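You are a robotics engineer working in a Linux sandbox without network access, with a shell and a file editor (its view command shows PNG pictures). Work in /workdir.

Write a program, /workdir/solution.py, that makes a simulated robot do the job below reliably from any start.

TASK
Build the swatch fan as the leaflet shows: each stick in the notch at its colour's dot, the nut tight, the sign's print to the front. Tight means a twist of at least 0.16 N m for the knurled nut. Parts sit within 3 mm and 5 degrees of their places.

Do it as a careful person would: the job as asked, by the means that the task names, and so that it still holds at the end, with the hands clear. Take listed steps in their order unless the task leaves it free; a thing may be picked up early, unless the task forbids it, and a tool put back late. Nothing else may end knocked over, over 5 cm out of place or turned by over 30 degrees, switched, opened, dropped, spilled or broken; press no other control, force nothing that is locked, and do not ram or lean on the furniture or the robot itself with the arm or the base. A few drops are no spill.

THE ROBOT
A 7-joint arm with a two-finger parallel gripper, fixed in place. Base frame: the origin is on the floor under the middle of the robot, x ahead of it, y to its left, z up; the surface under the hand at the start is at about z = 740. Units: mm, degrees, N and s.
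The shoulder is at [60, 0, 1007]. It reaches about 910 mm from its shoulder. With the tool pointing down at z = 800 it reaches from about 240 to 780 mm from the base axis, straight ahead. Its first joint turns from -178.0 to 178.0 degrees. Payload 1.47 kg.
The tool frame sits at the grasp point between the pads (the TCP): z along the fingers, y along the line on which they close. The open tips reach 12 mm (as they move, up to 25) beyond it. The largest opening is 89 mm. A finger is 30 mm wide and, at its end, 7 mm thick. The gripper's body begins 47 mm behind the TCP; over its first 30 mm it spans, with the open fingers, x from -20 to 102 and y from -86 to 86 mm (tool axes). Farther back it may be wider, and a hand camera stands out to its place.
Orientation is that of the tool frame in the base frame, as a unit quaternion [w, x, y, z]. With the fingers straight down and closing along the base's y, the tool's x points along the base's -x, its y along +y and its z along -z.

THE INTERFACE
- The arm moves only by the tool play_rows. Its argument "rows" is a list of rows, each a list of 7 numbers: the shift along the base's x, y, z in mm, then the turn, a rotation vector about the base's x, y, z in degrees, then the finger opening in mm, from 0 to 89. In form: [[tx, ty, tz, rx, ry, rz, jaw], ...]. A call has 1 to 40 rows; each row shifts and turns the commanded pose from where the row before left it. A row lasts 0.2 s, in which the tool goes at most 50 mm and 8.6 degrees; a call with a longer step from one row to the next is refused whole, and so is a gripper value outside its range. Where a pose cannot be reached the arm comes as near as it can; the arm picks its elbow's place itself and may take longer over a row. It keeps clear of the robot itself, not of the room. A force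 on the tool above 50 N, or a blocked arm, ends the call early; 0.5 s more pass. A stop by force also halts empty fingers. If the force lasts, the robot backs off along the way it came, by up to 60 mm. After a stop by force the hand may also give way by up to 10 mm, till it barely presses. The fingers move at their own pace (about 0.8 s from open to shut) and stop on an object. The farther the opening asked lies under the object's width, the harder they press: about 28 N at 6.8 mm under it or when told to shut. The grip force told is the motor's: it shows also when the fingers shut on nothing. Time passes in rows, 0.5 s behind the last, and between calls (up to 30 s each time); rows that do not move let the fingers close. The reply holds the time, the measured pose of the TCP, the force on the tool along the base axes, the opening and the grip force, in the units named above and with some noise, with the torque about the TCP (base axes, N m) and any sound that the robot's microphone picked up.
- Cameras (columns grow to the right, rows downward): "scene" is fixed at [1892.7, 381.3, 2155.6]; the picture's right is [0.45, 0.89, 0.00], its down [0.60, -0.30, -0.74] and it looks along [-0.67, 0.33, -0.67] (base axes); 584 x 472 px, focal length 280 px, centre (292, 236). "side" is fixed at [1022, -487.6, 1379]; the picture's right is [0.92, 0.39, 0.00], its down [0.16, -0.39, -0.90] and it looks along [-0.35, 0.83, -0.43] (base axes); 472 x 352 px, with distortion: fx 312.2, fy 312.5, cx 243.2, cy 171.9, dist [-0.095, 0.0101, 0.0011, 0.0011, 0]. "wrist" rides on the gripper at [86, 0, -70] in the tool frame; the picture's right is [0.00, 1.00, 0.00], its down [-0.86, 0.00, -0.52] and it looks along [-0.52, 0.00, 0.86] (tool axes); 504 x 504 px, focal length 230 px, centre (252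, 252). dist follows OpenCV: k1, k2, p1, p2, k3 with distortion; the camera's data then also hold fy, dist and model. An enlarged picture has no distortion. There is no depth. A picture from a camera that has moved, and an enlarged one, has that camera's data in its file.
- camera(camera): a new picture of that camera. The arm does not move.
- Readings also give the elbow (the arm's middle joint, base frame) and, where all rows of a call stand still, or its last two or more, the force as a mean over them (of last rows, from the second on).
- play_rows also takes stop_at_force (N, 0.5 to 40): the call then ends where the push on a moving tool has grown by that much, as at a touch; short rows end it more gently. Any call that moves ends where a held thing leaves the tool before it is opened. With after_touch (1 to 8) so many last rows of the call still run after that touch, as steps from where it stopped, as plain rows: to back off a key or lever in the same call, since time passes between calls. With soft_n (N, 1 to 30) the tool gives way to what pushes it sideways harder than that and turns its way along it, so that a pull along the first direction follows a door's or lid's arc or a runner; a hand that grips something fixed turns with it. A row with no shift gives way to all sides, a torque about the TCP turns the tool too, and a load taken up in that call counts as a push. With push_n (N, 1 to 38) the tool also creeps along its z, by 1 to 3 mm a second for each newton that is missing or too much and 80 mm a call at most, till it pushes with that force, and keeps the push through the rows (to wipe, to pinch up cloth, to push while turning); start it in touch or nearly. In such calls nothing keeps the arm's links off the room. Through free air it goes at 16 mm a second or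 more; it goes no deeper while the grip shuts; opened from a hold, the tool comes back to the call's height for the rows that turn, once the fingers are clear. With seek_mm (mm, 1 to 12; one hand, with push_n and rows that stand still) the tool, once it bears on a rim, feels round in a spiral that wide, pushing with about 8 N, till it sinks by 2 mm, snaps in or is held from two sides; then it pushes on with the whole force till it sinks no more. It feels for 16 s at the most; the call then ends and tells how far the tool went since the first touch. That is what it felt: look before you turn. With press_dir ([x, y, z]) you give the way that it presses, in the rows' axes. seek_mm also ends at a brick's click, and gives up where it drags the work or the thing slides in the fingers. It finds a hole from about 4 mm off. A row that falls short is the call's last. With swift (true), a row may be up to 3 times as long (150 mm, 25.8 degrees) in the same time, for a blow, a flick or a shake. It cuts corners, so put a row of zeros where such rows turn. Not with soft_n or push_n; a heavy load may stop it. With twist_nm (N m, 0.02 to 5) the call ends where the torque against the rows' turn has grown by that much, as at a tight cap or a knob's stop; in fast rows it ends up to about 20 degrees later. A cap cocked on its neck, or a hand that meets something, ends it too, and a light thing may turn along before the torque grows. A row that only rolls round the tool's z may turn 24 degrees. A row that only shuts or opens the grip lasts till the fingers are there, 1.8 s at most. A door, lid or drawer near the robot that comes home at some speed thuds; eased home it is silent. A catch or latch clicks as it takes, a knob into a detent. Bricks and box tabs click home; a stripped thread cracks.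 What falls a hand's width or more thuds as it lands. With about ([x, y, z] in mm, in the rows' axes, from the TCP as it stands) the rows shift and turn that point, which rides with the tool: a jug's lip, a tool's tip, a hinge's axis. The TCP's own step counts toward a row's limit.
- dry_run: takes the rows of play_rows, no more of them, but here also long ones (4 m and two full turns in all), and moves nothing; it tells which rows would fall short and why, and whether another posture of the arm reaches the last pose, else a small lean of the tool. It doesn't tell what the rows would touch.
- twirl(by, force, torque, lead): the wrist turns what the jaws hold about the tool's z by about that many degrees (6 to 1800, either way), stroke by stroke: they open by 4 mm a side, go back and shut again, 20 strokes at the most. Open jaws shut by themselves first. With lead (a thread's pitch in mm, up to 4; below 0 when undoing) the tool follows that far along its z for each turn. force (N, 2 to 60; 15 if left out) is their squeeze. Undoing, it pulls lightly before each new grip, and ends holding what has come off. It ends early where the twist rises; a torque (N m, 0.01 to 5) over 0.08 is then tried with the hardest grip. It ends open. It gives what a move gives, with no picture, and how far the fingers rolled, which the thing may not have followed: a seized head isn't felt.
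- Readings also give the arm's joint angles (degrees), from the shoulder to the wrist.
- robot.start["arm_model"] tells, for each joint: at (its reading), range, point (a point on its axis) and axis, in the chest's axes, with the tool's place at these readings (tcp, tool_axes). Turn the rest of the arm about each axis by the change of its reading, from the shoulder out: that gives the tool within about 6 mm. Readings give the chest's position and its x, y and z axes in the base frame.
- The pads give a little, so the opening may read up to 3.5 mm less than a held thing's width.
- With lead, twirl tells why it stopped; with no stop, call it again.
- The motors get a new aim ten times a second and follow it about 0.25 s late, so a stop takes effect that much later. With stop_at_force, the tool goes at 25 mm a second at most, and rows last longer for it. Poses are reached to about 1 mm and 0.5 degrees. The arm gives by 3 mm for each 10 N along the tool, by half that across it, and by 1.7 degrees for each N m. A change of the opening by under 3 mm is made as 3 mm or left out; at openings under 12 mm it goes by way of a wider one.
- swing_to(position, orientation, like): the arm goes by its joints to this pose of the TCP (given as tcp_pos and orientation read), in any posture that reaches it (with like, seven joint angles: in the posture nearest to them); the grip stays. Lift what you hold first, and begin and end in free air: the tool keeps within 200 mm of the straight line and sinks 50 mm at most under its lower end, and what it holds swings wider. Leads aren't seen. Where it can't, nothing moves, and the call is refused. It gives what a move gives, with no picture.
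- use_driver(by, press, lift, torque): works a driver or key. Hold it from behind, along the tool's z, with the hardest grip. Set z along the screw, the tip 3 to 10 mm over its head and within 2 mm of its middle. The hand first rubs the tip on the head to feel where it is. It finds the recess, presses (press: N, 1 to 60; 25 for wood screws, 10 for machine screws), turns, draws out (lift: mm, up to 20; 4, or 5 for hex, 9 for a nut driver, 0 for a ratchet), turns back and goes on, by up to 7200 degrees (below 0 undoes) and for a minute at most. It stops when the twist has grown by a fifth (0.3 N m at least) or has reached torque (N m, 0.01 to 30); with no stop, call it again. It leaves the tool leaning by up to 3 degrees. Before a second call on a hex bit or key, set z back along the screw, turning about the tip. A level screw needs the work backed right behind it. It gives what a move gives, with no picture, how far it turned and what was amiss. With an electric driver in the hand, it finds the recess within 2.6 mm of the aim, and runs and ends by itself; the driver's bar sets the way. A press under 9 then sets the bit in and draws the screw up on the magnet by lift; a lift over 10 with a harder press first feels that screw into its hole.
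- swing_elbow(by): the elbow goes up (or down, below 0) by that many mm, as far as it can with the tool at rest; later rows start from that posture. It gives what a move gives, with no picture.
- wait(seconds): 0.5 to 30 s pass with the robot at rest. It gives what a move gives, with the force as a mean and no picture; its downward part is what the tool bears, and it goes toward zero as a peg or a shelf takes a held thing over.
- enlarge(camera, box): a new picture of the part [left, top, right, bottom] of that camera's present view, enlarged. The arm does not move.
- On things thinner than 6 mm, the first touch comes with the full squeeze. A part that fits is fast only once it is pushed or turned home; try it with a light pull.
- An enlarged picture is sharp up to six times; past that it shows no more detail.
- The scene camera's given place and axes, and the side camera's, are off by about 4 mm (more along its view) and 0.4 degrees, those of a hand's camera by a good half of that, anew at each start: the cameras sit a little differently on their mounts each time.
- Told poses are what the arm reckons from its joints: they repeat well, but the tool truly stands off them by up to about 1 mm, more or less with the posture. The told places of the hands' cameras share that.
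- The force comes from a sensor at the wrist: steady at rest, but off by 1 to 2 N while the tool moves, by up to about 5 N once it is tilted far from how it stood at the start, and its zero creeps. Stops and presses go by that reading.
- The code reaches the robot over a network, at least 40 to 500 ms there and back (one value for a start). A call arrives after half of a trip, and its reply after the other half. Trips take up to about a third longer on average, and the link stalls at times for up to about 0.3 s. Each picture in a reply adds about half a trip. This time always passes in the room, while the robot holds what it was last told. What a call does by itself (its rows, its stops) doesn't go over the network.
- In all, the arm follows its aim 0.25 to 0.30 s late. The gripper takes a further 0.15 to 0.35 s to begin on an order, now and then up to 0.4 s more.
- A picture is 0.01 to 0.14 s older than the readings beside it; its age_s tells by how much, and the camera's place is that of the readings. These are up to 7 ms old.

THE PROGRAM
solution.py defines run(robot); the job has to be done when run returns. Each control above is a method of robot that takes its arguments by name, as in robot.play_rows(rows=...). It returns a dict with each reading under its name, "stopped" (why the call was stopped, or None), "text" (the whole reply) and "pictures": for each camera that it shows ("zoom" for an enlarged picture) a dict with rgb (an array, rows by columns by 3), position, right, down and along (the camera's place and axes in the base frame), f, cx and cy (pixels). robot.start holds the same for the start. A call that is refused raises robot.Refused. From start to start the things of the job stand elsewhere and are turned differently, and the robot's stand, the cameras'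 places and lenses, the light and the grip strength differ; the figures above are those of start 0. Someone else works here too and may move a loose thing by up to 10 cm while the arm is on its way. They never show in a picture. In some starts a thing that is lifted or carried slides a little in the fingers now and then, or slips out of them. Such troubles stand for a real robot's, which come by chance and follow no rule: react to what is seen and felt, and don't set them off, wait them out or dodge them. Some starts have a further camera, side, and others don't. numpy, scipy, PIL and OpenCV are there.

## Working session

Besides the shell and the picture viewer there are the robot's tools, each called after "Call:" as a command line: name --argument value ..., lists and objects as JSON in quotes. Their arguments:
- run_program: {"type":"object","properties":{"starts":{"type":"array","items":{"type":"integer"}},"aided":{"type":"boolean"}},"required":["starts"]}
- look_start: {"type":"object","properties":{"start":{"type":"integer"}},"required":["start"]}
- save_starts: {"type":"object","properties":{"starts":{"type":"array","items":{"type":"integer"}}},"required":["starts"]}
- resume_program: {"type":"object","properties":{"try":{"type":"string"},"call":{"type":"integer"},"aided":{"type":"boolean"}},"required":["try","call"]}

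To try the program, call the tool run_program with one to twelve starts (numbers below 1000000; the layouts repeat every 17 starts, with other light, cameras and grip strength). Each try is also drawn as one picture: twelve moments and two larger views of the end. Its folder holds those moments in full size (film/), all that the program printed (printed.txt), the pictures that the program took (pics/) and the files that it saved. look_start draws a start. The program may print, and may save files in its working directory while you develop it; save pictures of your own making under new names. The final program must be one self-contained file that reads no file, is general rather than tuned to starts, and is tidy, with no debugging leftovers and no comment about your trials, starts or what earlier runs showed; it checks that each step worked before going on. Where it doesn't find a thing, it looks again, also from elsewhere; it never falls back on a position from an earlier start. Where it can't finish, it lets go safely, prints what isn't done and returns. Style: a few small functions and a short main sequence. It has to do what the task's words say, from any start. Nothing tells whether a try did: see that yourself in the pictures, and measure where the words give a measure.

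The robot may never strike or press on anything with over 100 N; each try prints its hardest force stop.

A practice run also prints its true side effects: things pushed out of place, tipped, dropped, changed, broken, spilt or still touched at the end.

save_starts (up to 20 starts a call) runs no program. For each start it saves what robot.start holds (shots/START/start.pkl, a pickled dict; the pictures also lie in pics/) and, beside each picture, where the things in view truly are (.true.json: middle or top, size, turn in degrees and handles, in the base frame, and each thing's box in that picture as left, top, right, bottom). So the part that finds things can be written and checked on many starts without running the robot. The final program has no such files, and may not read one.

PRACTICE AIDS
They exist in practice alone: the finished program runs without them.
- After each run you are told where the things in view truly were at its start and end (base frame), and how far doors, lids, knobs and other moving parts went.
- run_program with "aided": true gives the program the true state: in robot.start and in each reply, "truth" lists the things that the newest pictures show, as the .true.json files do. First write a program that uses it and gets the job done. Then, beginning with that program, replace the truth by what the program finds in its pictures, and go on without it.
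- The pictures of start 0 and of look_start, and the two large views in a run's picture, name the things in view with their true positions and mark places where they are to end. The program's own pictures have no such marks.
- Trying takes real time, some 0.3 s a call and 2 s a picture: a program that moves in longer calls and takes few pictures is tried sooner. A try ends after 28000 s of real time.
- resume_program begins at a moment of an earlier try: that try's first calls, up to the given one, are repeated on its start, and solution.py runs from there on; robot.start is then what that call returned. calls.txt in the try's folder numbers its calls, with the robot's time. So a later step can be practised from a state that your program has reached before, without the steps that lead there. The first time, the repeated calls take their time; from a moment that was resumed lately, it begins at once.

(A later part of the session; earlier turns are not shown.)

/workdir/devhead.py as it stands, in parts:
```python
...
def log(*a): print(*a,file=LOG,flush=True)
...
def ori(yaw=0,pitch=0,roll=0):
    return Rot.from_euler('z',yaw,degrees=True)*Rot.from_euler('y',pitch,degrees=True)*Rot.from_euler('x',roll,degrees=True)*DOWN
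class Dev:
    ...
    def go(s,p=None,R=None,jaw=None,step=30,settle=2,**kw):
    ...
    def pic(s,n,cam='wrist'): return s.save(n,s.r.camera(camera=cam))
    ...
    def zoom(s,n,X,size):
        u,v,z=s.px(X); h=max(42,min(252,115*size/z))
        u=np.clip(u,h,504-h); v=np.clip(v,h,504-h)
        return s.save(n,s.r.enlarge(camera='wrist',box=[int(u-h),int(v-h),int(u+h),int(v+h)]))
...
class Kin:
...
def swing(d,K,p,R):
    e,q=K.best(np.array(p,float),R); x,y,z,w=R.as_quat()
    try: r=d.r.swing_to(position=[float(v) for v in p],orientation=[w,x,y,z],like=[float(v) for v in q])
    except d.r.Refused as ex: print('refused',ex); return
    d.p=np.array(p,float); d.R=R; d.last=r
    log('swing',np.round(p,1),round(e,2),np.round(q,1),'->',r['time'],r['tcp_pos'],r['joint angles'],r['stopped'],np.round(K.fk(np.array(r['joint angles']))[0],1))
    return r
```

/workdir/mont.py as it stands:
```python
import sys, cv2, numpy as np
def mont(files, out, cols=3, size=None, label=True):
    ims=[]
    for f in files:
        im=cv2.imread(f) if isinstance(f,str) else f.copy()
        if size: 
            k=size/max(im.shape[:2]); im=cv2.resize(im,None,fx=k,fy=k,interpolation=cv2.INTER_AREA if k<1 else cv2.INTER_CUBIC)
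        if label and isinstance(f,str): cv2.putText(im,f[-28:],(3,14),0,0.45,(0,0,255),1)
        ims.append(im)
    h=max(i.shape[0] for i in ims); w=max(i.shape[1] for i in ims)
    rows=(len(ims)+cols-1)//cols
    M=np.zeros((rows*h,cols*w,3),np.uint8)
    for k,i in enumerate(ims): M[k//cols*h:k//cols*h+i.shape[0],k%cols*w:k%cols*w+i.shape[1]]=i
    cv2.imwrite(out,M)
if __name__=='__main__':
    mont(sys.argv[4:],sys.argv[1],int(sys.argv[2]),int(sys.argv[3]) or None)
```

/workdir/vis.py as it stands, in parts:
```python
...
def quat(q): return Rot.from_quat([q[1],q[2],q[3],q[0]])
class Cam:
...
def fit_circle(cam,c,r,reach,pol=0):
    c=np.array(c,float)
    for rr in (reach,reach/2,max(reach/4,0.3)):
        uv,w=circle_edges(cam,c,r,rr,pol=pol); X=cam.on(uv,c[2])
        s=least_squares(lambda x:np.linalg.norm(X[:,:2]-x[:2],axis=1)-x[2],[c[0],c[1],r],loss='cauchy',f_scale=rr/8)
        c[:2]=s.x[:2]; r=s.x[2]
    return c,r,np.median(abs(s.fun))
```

View /workdir/v/a.png

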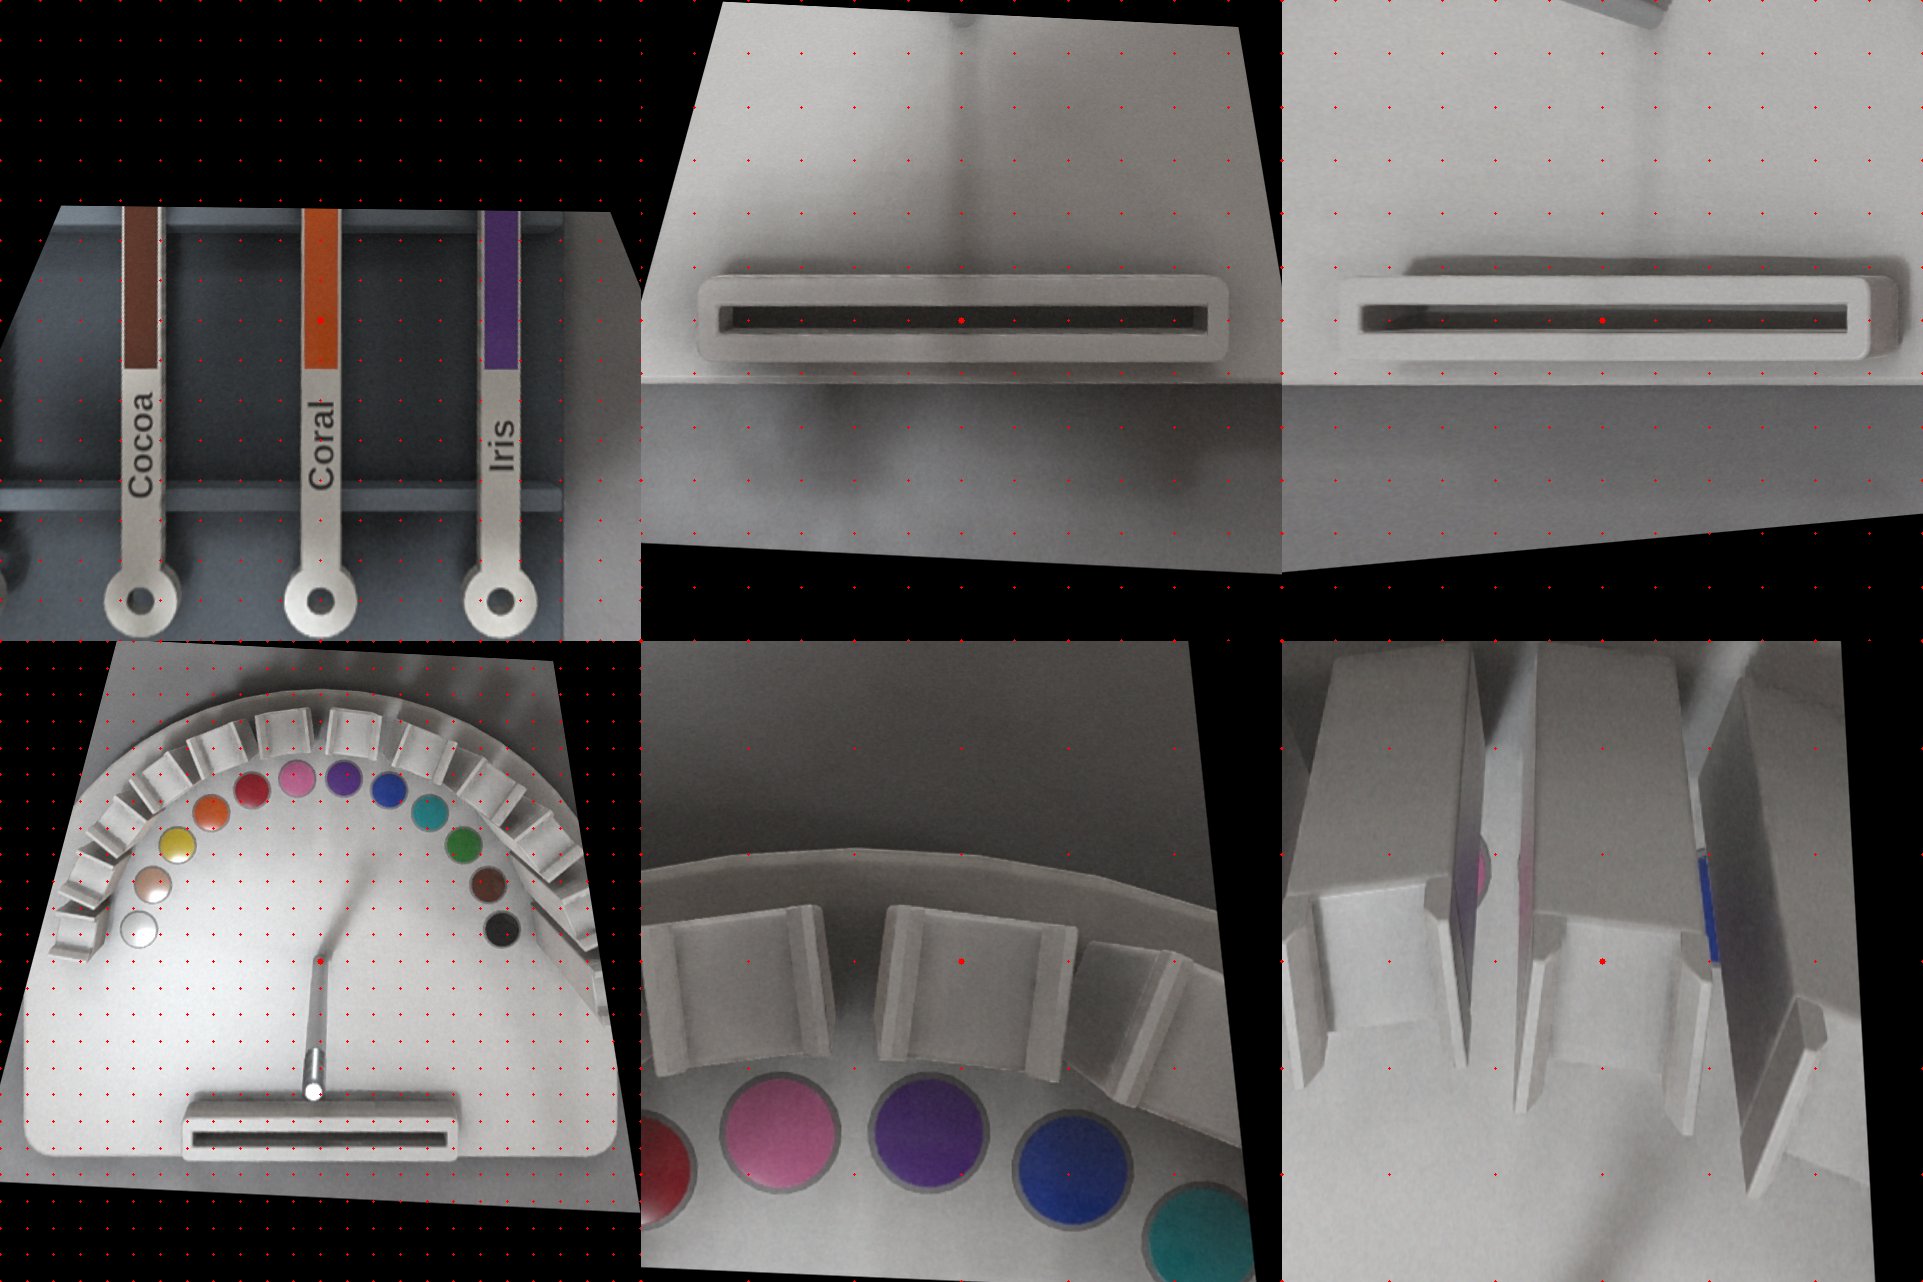

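```bash
cd /workdir && (cat devhead.py; sed -n '/^from scipy.ndimage/,$p' vis.py) > solution.py; cat >> solution.py <<'E'
import time
FIX=np.array([1.81,-0.09,-0.04,0.15,-0.18,0.04]); DZ=0.73
def run(robot):
    d=Dev(robot); K=Kin(robot.start)
    T={t['name']:t for t in robot.start['truth']}
    post=np.array([434.35,23.58]); SY=-87.42
    def z(n,X,sz): return Cam(d.zoom(n,X,sz),FIX)
    def tool(): return np.array(d.last['tcp_pos']),quat(d.last['orientation'])
    def down(p,step=2,f=4):
        r=d.go(p,step=step,stop_at_force=f,settle=0); r=d.go(settle=3); log('   F',r['mean force'],r['torque']); return r
    def hole(n,X,r,reach=1.5):
        c=z(n,X,30); cc,rr,e=fit_circle(c,X,r,reach); cc=c.p+(cc-c.p)*r/rr; log('   hole',n,np.round(cc,2),round(rr,2),round(e,3)); return cc
    swing(d,K,[400,0,1000],ori(180))
    swing(d,K,[351.2,310.1,880],ori(220)); d.go([351.2,310.1,790],jaw=36); down([351.2,310.1,770])
    d.go(jaw=0,settle=4); d.go([351.2,310.1,885]); d.pic('collar_held')
    swing(d,K,[*post,885],ori(180)); d.go(); h=hole('collar_hand',d.p+[0,0,-17.2],3.5)
    d.go([*(d.p[:2]+post-h[:2]),870]); z('collar_over',d.p+[0,0,-17],40)
    r=down([*d.p[:2],785]); d.pic('collar_low'); d.go(jaw=30,settle=4); d.go([*d.p[:2],885])
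    for k,c in enumerate('white beige yellow orange red pink purple blue teal green brown black'.split()):
        t=T[c+' swatch stick']; a=t['yaw']+90; u=np.array([np.cos(np.radians(a)),np.sin(np.radians(a))])
        e=np.array(t['centre'][:2])-63.5*u; g=e+52*u
        swing(d,K,[*g,885],ori(a)); d.go([*g,805],jaw=22); h=hole(c+'_lying',np.array([*e,762]),3.5); g=h[:2]+52*u
        d.go([*g,795]); down([*g,781.5]); d.go(jaw=0,settle=4); d.go([*g,880])
        b=SY+170-k*160/11; v=np.array([np.cos(np.radians(b)),np.sin(np.radians(b))])
        swing(d,K,[*(post+52*v),880],ori(b)); d.go([*(post+52*v),866])
        h=hole(c+'_hand',np.array([*post,866-20+DZ]),3.5)
        xy=d.p[:2]+post-h[:2]
        d.go([*xy,862]); down([*xy,848],step=1.5); z(c+'_on',[*post,830],40)
        down([*xy,766+4*k+25.5+0.5],step=4); d.go(jaw=16,settle=4); d.go([*xy,885]); z(c+'_done',[*(post+30*v),790],160)
    for n,xy,zb,op,zt in (('disc',[402.9,348.5],757,48,814),('washer',[404.1,268.7],759,30,819)):
        swing(d,K,[*xy,885],ori(220)); d.go([*xy,800],jaw=op); down([*xy,zb+25]); d.go(jaw=0,settle=4); d.go([*xy,800],step=5); d.go([*xy,880])
        swing(d,K,[*post,880],ori(180)); d.go([*post,866]); h=hole(n+'_hand',d.p+[0,0,-25+762.7-zb],3.5)
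        q=d.p[:2]+post-h[:2]; d.go([*q,862]); down([*q,zt+26]); d.go(jaw=op-4,settle=4); d.go([*q,885]); z(n+'_done',[*post,820],60)
    d.pic('end')
E
```

```text
(no output)
```

Call:
run_program --starts '[4]' --aided true

```text
start 4: the program crashed; ended at 25 s after 14 calls; force stops 0; side effects: fan collar is still touched; picture: runs/007_start4/film.png
truly, at the start (base frame, mm): swatch fan stand middle [449.0, 24.0, 787.0], turned -87.0 degrees; spacer collar middle [351.0, 310.0, 746.0], turned 150.0 degrees; white swatch stick middle [544.0, -209.0, 760.0], turned -95.0 degrees; beige swatch stick middle [512.0, 373.0, 760.0], turned -89.0 degrees; yellow swatch stick middle [532.0, -343.0, 760.0], turned -95.0 degrees; orange swatch stick middle [514.0, 283.0, 760.0], turned -89.0 degrees; red swatch stick middle [536.0, -298.0, 760.0], turned -95.0 degrees; pink swatch stick middle [510.0, 463.0, 760.0], turned -89.0 degrees; purple swatch stick middle [514.0, 238.0, 760.0], turned -89.0 degrees; blue swatch stick middle [528.0, -388.0, 760.0], turned -95.0 degrees; teal swatch stick middle [511.0, 418.0, 760.0], turned -89.0 degrees; green swatch stick middle [548.0, -164.0, 760.0], turned -95.0 degrees; brown swatch stick middle [513.0, 328.0, 760.0], turned -89.0 degrees; black swatch stick middle [540.0, -254.0, 760.0], turned -95.0 degrees; cover disc middle [403.0, 349.0, 759.0], turned -89.0 degrees; steel washer middle [404.0, 269.0, 761.0], turned -89.0 degrees
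truly, at the end (base frame, mm): swatch fan stand middle [449.0, 24.0, 787.0], turned -87.0 degrees; spacer collar middle [421.0, 24.0, 843.0], turned 112.0 degrees; white swatch stick middle [544.0, -209.0, 760.0], turned -95.0 degrees; beige swatch stick middle [512.0, 373.0, 760.0], turned -89.0 degrees; yellow swatch stick middle [532.0, -343.0, 760.0], turned -95.0 degrees; orange swatch stick middle [514.0, 283.0, 760.0], turned -89.0 degrees; red swatch stick middle [536.0, -298.0, 760.0], turned -95.0 degrees; pink swatch stick middle [510.0, 463.0, 760.0], turned -89.0 degrees; purple swatch stick middle [514.0, 238.0, 760.0], turned -89.0 degrees; blue swatch stick middle [528.0, -388.0, 760.0], turned -95.0 degrees; teal swatch stick middle [511.0, 418.0, 760.0], turned -89.0 degrees; green swatch stick middle [548.0, -164.0, 760.0], turned -95.0 degrees; brown swatch stick middle [513.0, 328.0, 760.0], turned -89.0 degrees; black swatch stick middle [540.0, -254.0, 760.0], turned -95.0 degrees; cover disc middle [403.0, 349.0, 759.0], turned -89.0 degrees; shade sign middle [426.0, -306.0, 765.0], turned -95.0 degrees
Traceback (most recent call last):
  File "solution.py", line 126, in run
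    r=down([*d.p[:2],785]); d.pic('collar_low'); d.go(jaw=30,settle=4); d.go([*d.p[:2],885])
  File "solution.py", line 118, in down
    r=d.go(p,step=step,stop_at_force=f,settle=0); r=d.go(settle=3); log('   F',r['mean force'],r['torque']); return r
  File "solution.py", line 17, in go
    r=s.r.play_rows(rows=[list(d/n)+list(rv/n)+[s.jaw]]*n+[[0]*6+[s.jaw]]*settle,**kw)
Refused: the rows must be a list of 1 to 40 entries
```

```bash
cd /workdir/runs/007_start4; python3 - <<'E'
import re
for l in open('log.txt'):
    if l.startswith('   ') or 'None' not in l: print(l.strip()[:170])
E
python3 ../../mont.py ../../v/a.png 5 380 collar_held.png collar_hand.png collar_over.png collar_low.png white_hand.png white_on.png white_done.png beige_on.png beige_done.png yellow_done.png purple_done.png black_hand.png black_on.png black_done.png disc_hand.png disc_done.png washer_hand.png washer_done.png end.png
```

```text
go [351.2 310.1 770. ] [351.6, 309.7, 772.4] [42.3, 12.8, 4.3, 138.3, -2.3, 29.1, 8.3] stopped in row 10: the force on the tool changed by as much as was asked; the comma
F [-0.53, -0.17, 0.61] [0.02, -0.06, 0.01]
hole collar_hand [448.11  23.86 881.97] 4.17 0.14[ WARN:0@0.021] global loadsave.cpp:275 findDecoder imread_('collar_low.png'): can't open/read file: check file path/integrity
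Traceback (most recent call last):
  File "/workdir/runs/007_start4/../../mont.py", line 16, in <module>
    mont(sys.argv[4:],sys.argv[1],int(sys.argv[2]),int(sys.argv[3]) or None)
    ~~~~^^^^^^^^^^^^^^^^^^^^^^^^^^^^^^^^^^^^^^^^^^^^^^^^^^^^^^^^^^^^^^^^^^^^
  File "/workdir/runs/007_start4/../../mont.py", line 7, in mont
    k=size/max(im.shape[:2]); im=cv2.resize(im,None,fx=k,fy=k,interpolation=cv2.INTER_AREA if k<1 else cv2.INTER_CUBIC)
               ^^^^^^^^
AttributeError: 'NoneType' object has no attribute 'shape'
```

View /workdir/v/a.png

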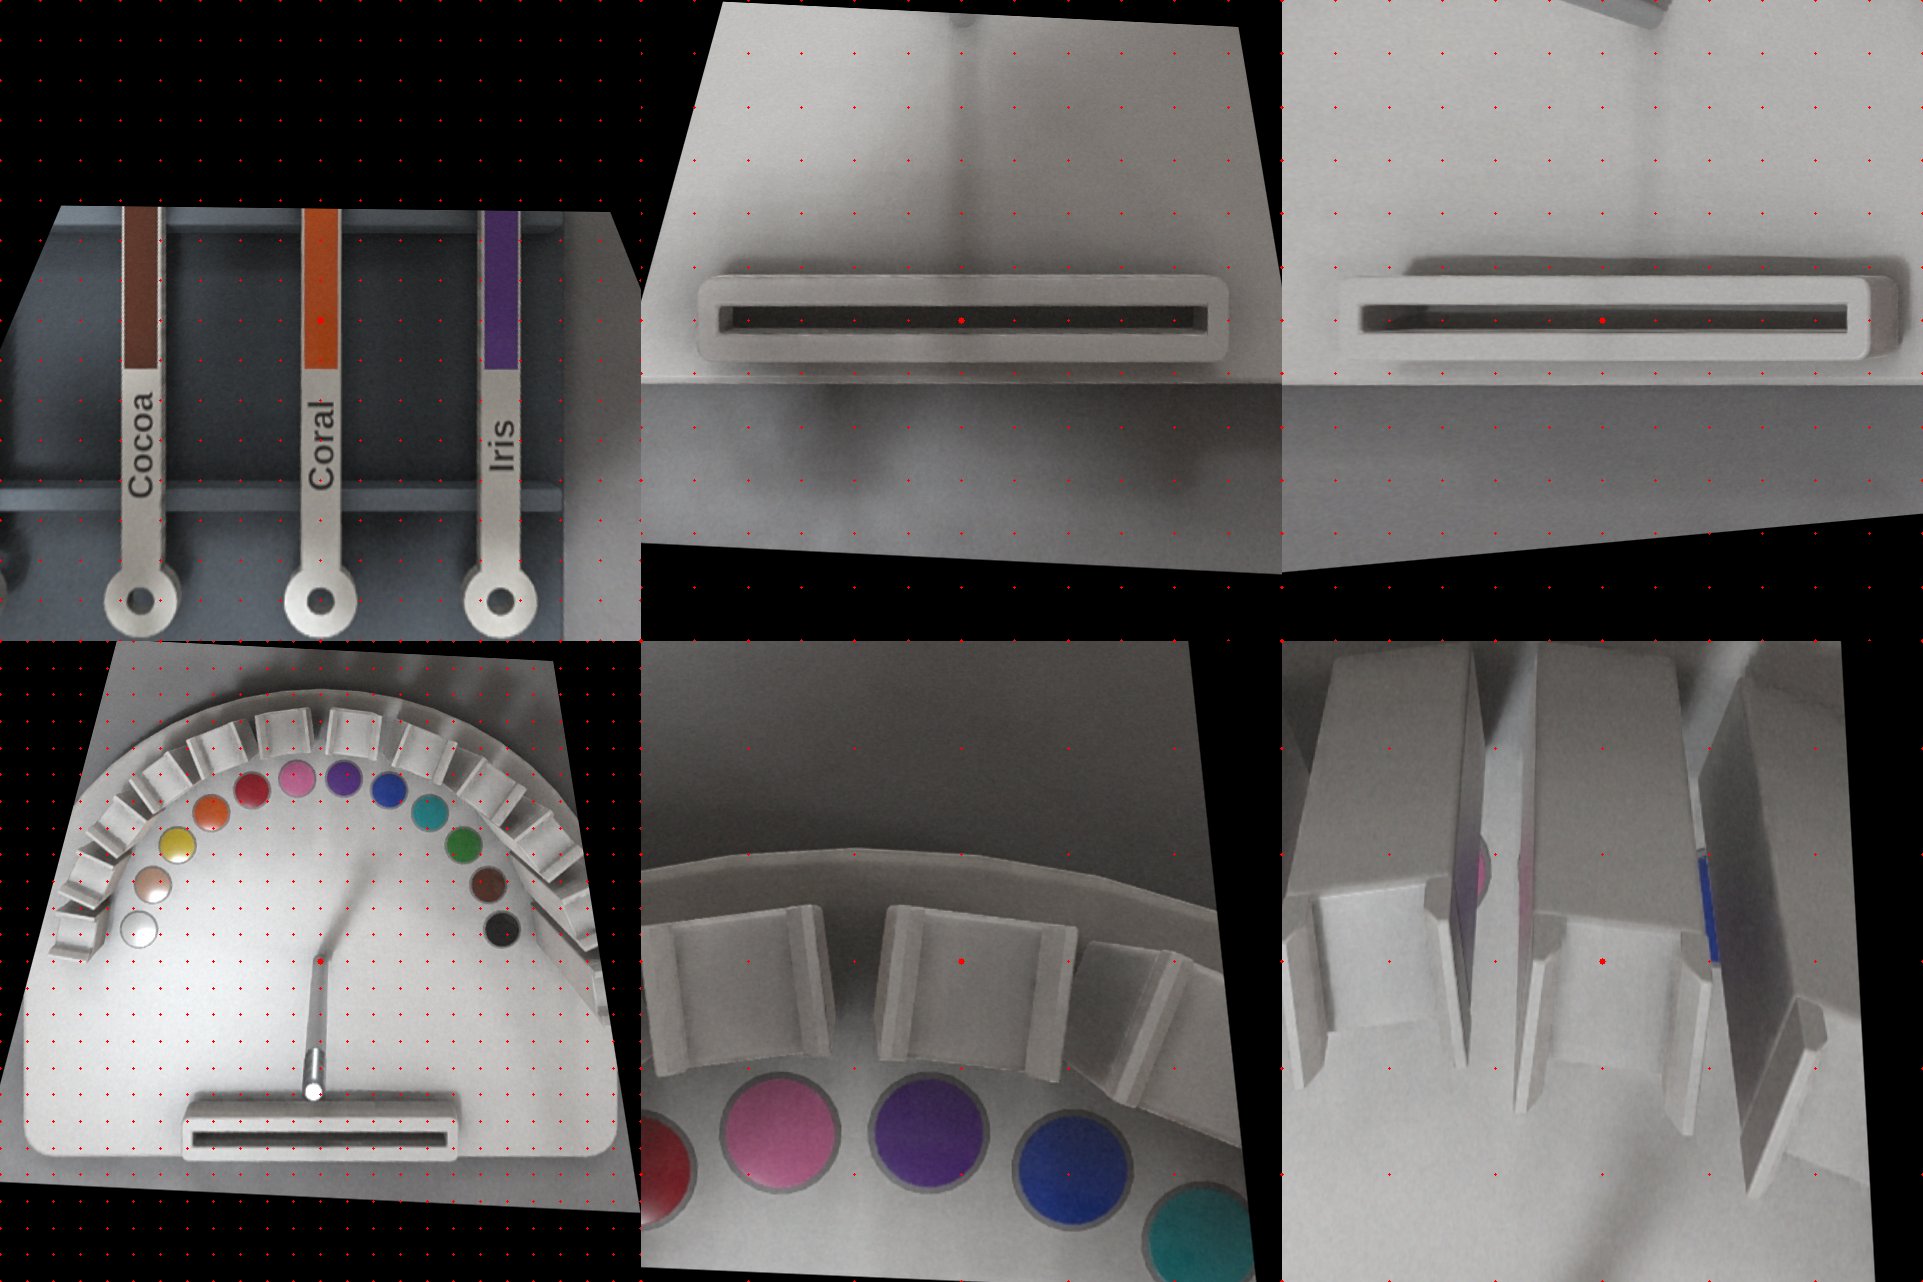

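```bash
cd /workdir/runs/007_start4; python3 ../../mont.py ../../v/a.png 3 0 collar_held.png collar_hand.png collar_over.png; cat log.txt | cut -c1-200
```

```text
swing [ 400    0 1000] 0.0 [ -0.  -26.6  -0.  136.8   0.   69.8  -0. ] -> 3.9 [399.8, 0.1, 1000.4] [0.1, -26.7, 0.0, 136.9, -0.1, 69.7, 0.0] None [4.e+02 3.e-01 1.e+03]
swing [351.2 310.1 880. ] 0.0 [ 46.8  -1.6   0.  134.1  -0.   47.5   6.8] -> 6.1 [350.8, 310.2, 879.4] [42.8, -1.5, 4.1, 134.2, -0.2, 47.3, 7.2] None [351.  309.9 879.1]
go [351.2 310.1 790. ] [351.4, 309.9, 790.1] [42.3, 10.0, 4.4, 138.0, -1.7, 32.1, 7.9] None [-0.7, 0.0, 0.4] 36.0 0.2
go [351.2 310.1 770. ] [351.6, 309.7, 772.4] [42.3, 12.8, 4.3, 138.3, -2.3, 29.1, 8.3] stopped in row 10: the force on the tool changed by as much as was asked; the commanded pose now lies on the row'
go [351.6 309.7 772.4] [351.7, 309.8, 772.4] [42.3, 12.8, 4.3, 138.2, -2.3, 29.1, 8.3] None [-0.5, 0.0, 0.8] 36.0 0.1
   F [-0.53, -0.17, 0.61] [0.02, -0.06, 0.01]
go [351.6 309.7 772.4] [351.8, 309.8, 773.1] [42.3, 12.7, 4.3, 138.2, -2.3, 29.2, 8.3] None [0.4, 0.2, 3.0] 20.3 27.8
go [351.2 310.1 885. ] [350.8, 310.3, 885.2] [41.4, -2.0, 5.5, 133.6, 0.1, 48.5, 6.6] None [-0.5, -0.1, 0.2] 20.3 27.5
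swing [434.4  23.6 885. ] 0.0 [  3.6 -11.5   0.  143.7  -0.   47.8   3.6] -> 20.1 [434.1, 22.9, 885.1] [4.2, -11.7, -0.7, 143.9, -0.1, 47.5, 3.9] None [434.5  23.1 885.4]
go [434.4  23.6 885. ] [434.5, 23.4, 885.2] [4.2, -11.6, -0.7, 143.9, -0.1, 47.5, 3.8] None [-1.1, -0.1, 0.3] 20.3 27.9
   hole collar_hand [448.11  23.86 881.97] 4.17 0.14
go [420.6  23.3 870. ] [421.1, 23.3, 869.8] [4.2, -12.4, -0.6, 147.6, -0.1, 44.6, 3.9] None [-0.6, -0.3, -0.1] 20.3 27.6
```

View /workdir/v/a.png

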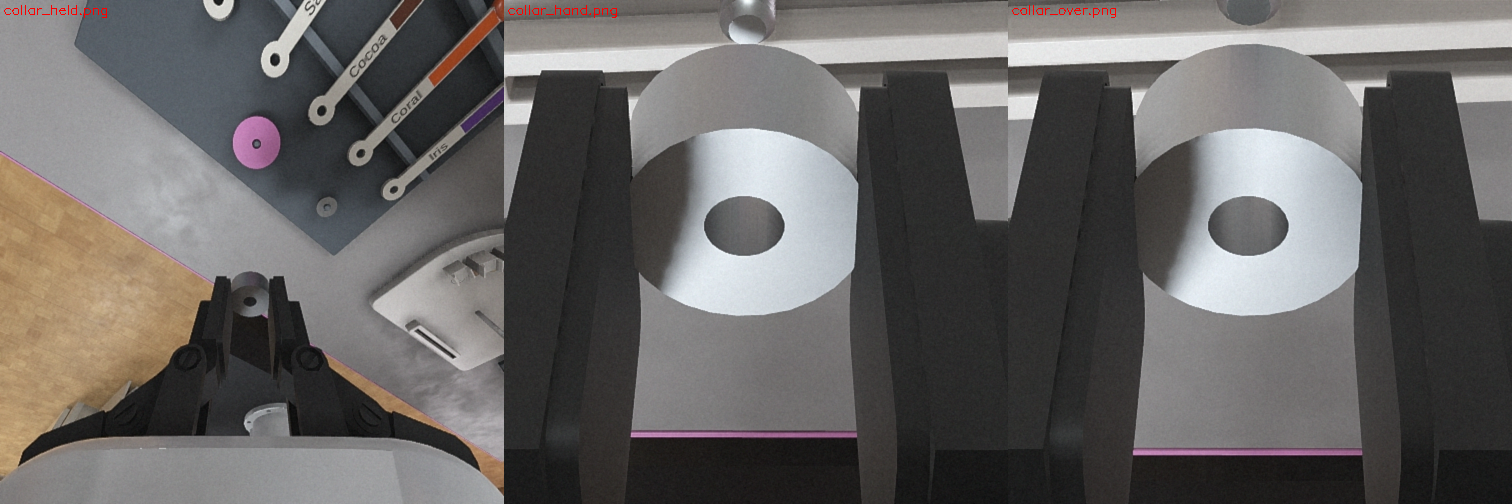

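Call:
run_program --starts '[4]' --aided true

```text
start 4: the program ran to its end; ended at 584 s after 293 calls; force stops 0; side effects: none; picture: runs/008_start4/film.png
truly, at the start (base frame, mm): swatch fan stand middle [449.0, 24.0, 787.0], turned -87.0 degrees; spacer collar middle [351.0, 310.0, 746.0], turned 150.0 degrees; white swatch stick middle [544.0, -209.0, 760.0], turned -95.0 degrees; beige swatch stick middle [512.0, 373.0, 760.0], turned -89.0 degrees; yellow swatch stick middle [532.0, -343.0, 760.0], turned -95.0 degrees; orange swatch stick middle [514.0, 283.0, 760.0], turned -89.0 degrees; red swatch stick middle [536.0, -298.0, 760.0], turned -95.0 degrees; pink swatch stick middle [510.0, 463.0, 760.0], turned -89.0 degrees; purple swatch stick middle [514.0, 238.0, 760.0], turned -89.0 degrees; blue swatch stick middle [528.0, -388.0, 760.0], turned -95.0 degrees; teal swatch stick middle [511.0, 418.0, 760.0], turned -89.0 degrees; green swatch stick middle [548.0, -164.0, 760.0], turned -95.0 degrees; brown swatch stick middle [513.0, 328.0, 760.0], turned -89.0 degrees; black swatch stick middle [540.0, -254.0, 760.0], turned -95.0 degrees; cover disc middle [403.0, 349.0, 759.0], turned -89.0 degrees; steel washer middle [404.0, 269.0, 761.0], turned -89.0 degrees
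truly, at the end (base frame, mm): swatch fan stand middle [449.0, 24.0, 787.0], turned -87.0 degrees; spacer collar middle [434.0, 24.0, 760.0], turned 159.0 degrees; white swatch stick middle [442.0, 170.0, 761.0], turned -170.0 degrees; beige swatch stick middle [458.0, 83.0, 773.0], turned -22.0 degrees; yellow swatch stick middle [472.0, 75.0, 777.0], turned -36.0 degrees; orange swatch stick middle [483.0, 64.0, 781.0], turned -51.0 degrees; red swatch stick middle [492.0, 50.0, 785.0], turned -65.0 degrees; pink swatch stick middle [496.0, 34.0, 789.0], turned -80.0 degrees; purple swatch stick middle [497.0, 19.0, 793.0], turned -95.0 degrees; blue swatch stick middle [495.0, 2.0, 797.0], turned -109.0 degrees; teal swatch stick middle [488.0, -11.0, 801.0], turned -124.0 degrees; green swatch stick middle [476.0, -23.0, 805.0], turned -138.0 degrees; brown swatch stick middle [464.0, -33.0, 809.0], turned -153.0 degrees; black swatch stick middle [448.0, -38.0, 813.0], turned -168.0 degrees; cover disc middle [435.0, 24.0, 813.0], turned -128.0 degrees; steel washer middle [446.0, 25.0, 816.0], turned -108.0 degrees
```

```bash
cd /workdir/runs/008_start4; python3 - <<'E'
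import re
for l in open('log.txt'):
    if l.startswith('   ') or 'None' not in l: print(l.strip()[:170])
E
python3 ../../mont.py ../../v/a.png 5 380 collar_over.png collar_low.png white_hand.png white_on.png white_done.png beige_on.png beige_done.png purple_done.png black_hand.png black_on.png black_done.png disc_hand.png disc_done.png washer_hand.png washer_done.png
```

```text
F [-0.89, -0.15, 0.57] [0.03, -0.14, 0.01]
hole collar_hand [435.25  23.2  865.1 ] 3.53 0.01
F [-0.33, -0.27, 0.43] [0.06, -0.06, 0.0]
F [-1.17, -0.02, 1.57] [-0.02, -0.11, 0.0]
hole white_lying [ 480.84 -203.46  762.55] 3.52 0.007
F [-0.53, -0.02, 0.45] [-0.02, -0.09, 0.01]
hole white_hand [434.8   30.35 827.05] 2.87 0.107
go [440.6  68.4 848. ] [441.1, 68.3, 858.6] [9.7, -6.1, 0.6, 143.3, -0.2, 42.7, 108.0] stopped in row 6: the force on the tool changed by as much as was asked; the comman
F [-0.57, -0.14, 0.32] [0.02, -0.1, -0.01]
go [440.6  68.4 792. ] [441.4, 68.2, 858.6] [9.7, -6.1, 0.6, 143.3, -0.2, 42.6, 107.9] stopped in row 2: the force on the tool changed by as much as was asked; the comman
F [-0.52, 0.01, 0.28] [-0.02, -0.05, 0.0]
hole beige_lying [448.65 372.26 762.73] 3.52 0.01
F [-0.78, -0.41, -0.01] [0.09, -0.12, -0.02]
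hole beige_hand [434.05  23.73 846.5 ] 3.49 0.015
F [-0.22, -0.33, 0.42] [0.06, -0.03, -0.01]
F [-0.16, -0.31, -0.06] [0.05, -0.04, -0.02]
hole yellow_lying [ 468.88 -337.82  762.72] 3.52 0.008
F [-0.45, -0.48, 0.5] [0.07, -0.1, -0.01]
hole yellow_hand [434.89  22.71 847.61] 3.53 0.013
F [-0.29, -0.91, 0.46] [0.14, -0.05, 0.0]
F [0.13, -2.47, -0.12] [-0.04, -0.07, 0.07]
hole orange_lying [450.41 282.11 762.3 ] 3.51 0.013
F [-0.74, -0.37, 0.47] [0.1, -0.14, -0.01]
hole orange_hand [434.31  23.38 847.32] 3.52 0.013
F [-0.7, -0.29, 0.43] [0.09, -0.13, -0.02]
F [-0.73, -0.24, 0.34] [0.05, -0.11, -0.01]
hole red_lying [ 472.67 -292.99  762.62] 3.52 0.01
F [-0.43, -0.11, -0.12] [0.03, -0.05, -0.01]
hole red_hand [434.07  23.42 847.08] 3.51 0.01
F [-0.62, 0.01, 0.07] [0.03, -0.09, -0.02]
F [-0.52, -0.07, 0.02] [0.01, -0.04, -0.02]
hole pink_lying [447.07 462.21 762.54] 3.52 0.011
F [-0.44, -0.15, 0.15] [0.04, -0.09, -0.02]
hole pink_hand [434.44  23.92 846.88] 3.51 0.013
F [-0.47, -0.53, 0.2] [0.09, -0.07, -0.01]
F [-0.63, -0.22, 0.52] [0.05, -0.06, -0.01]
hole purple_lying [451.1  237.18 762.49] 3.52 0.012
F [-0.47, -0.16, 0.64] [0.04, -0.1, -0.02]
hole purple_hand [434.35  23.77 847.06] 3.51 0.008
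F [-0.54, 0.05, 0.0] [0.02, -0.07, -0.02]
F [-0.33, -0.33, 0.43] [0.07, -0.04, -0.01]
hole blue_lying [ 465.04 -382.64  762.58] 3.52 0.01
F [-0.62, -0.3, 0.24] [0.05, -0.1, -0.02]
hole blue_hand [433.99  24.23 846.9 ] 3.51 0.009
F [-0.2, 0.1, 0.21] [0.01, -0.04, -0.02]
F [-0.64, 0.22, -0.04] [0.01, -0.11, -0.01]
hole teal_lying [447.88 417.15 762.54] 3.52 0.01
F [-0.94, -0.45, 0.26] [0.11, -0.14, -0.01]
hole teal_hand [434.09  23.61 846.81] 3.5 0.007
F [-0.84, 0.12, 0.32] [-0.01, -0.14, -0.01]
F [-1.14, -0.12, 0.03] [0.04, -0.15, -0.02]
hole green_lying [ 484.85 -158.49  762.51] 3.52 0.009
F [-0.74, 0.06, 0.51] [0.01, -0.1, -0.02]
hole green_hand [434.75  23.42 847.55] 3.53 0.008
F [-0.9, -0.03, -0.08] [0.01, -0.12, -0.02]
F [-0.5, 0.11, 0.37] [-0.02, -0.08, -0.01]
hole brown_lying [449.53 327.18 762.64] 3.52 0.011
F [-0.58, 0.02, 0.28] [0.0, -0.09, -0.03]
hole brown_hand [434.07  23.75 846.54] 3.49 0.007
F [-0.63, -0.11, 0.14] [0.0, -0.12, -0.02]
F [-0.52, 0.16, 0.09] [-0.01, -0.08, -0.02]
hole black_lying [ 476.87 -248.16  762.45] 3.51 0.007
F [-0.52, -0.21, 0.1] [0.03, -0.07, -0.02]
hole black_hand [434.41  23.58 847.  ] 3.51 0.01
F [-1.07, 0.02, 0.15] [-0.01, -0.12, -0.02]
F [-0.36, -0.06, 0.29] [0.03, -0.06, -0.02]
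F [-0.65, 0.16, 0.08] [-0.03, -0.06, -0.01]
hole disc_hand [434.13  23.62 847.76] 3.54 0.016
F [-0.57, 0.02, 0.14] [-0.01, -0.1, -0.02]
swing [404.1 268.7 885. ] 0.0 [ 3.800e+01 -1.000e-01  0.000e+00  1.314e+02 -0.000e+00  4.860e+01
F [-0.67, -0.02, 0.02] [0.03, -0.09, -0.03]
hole washer_hand [431.45  23.81 842.7 ] 3.42 0.013
go [437.2  23.4 845. ] [437.2, 23.5, 858.0] [3.1, -7.7, 0.5, 145.2, 0.2, 42.5, 3.4] stopped in row 4: the force on the tool changed by as much as was asked; the commanded
F [-0.86, -0.52, 0.2] [0.07, -0.12, -0.02]
```

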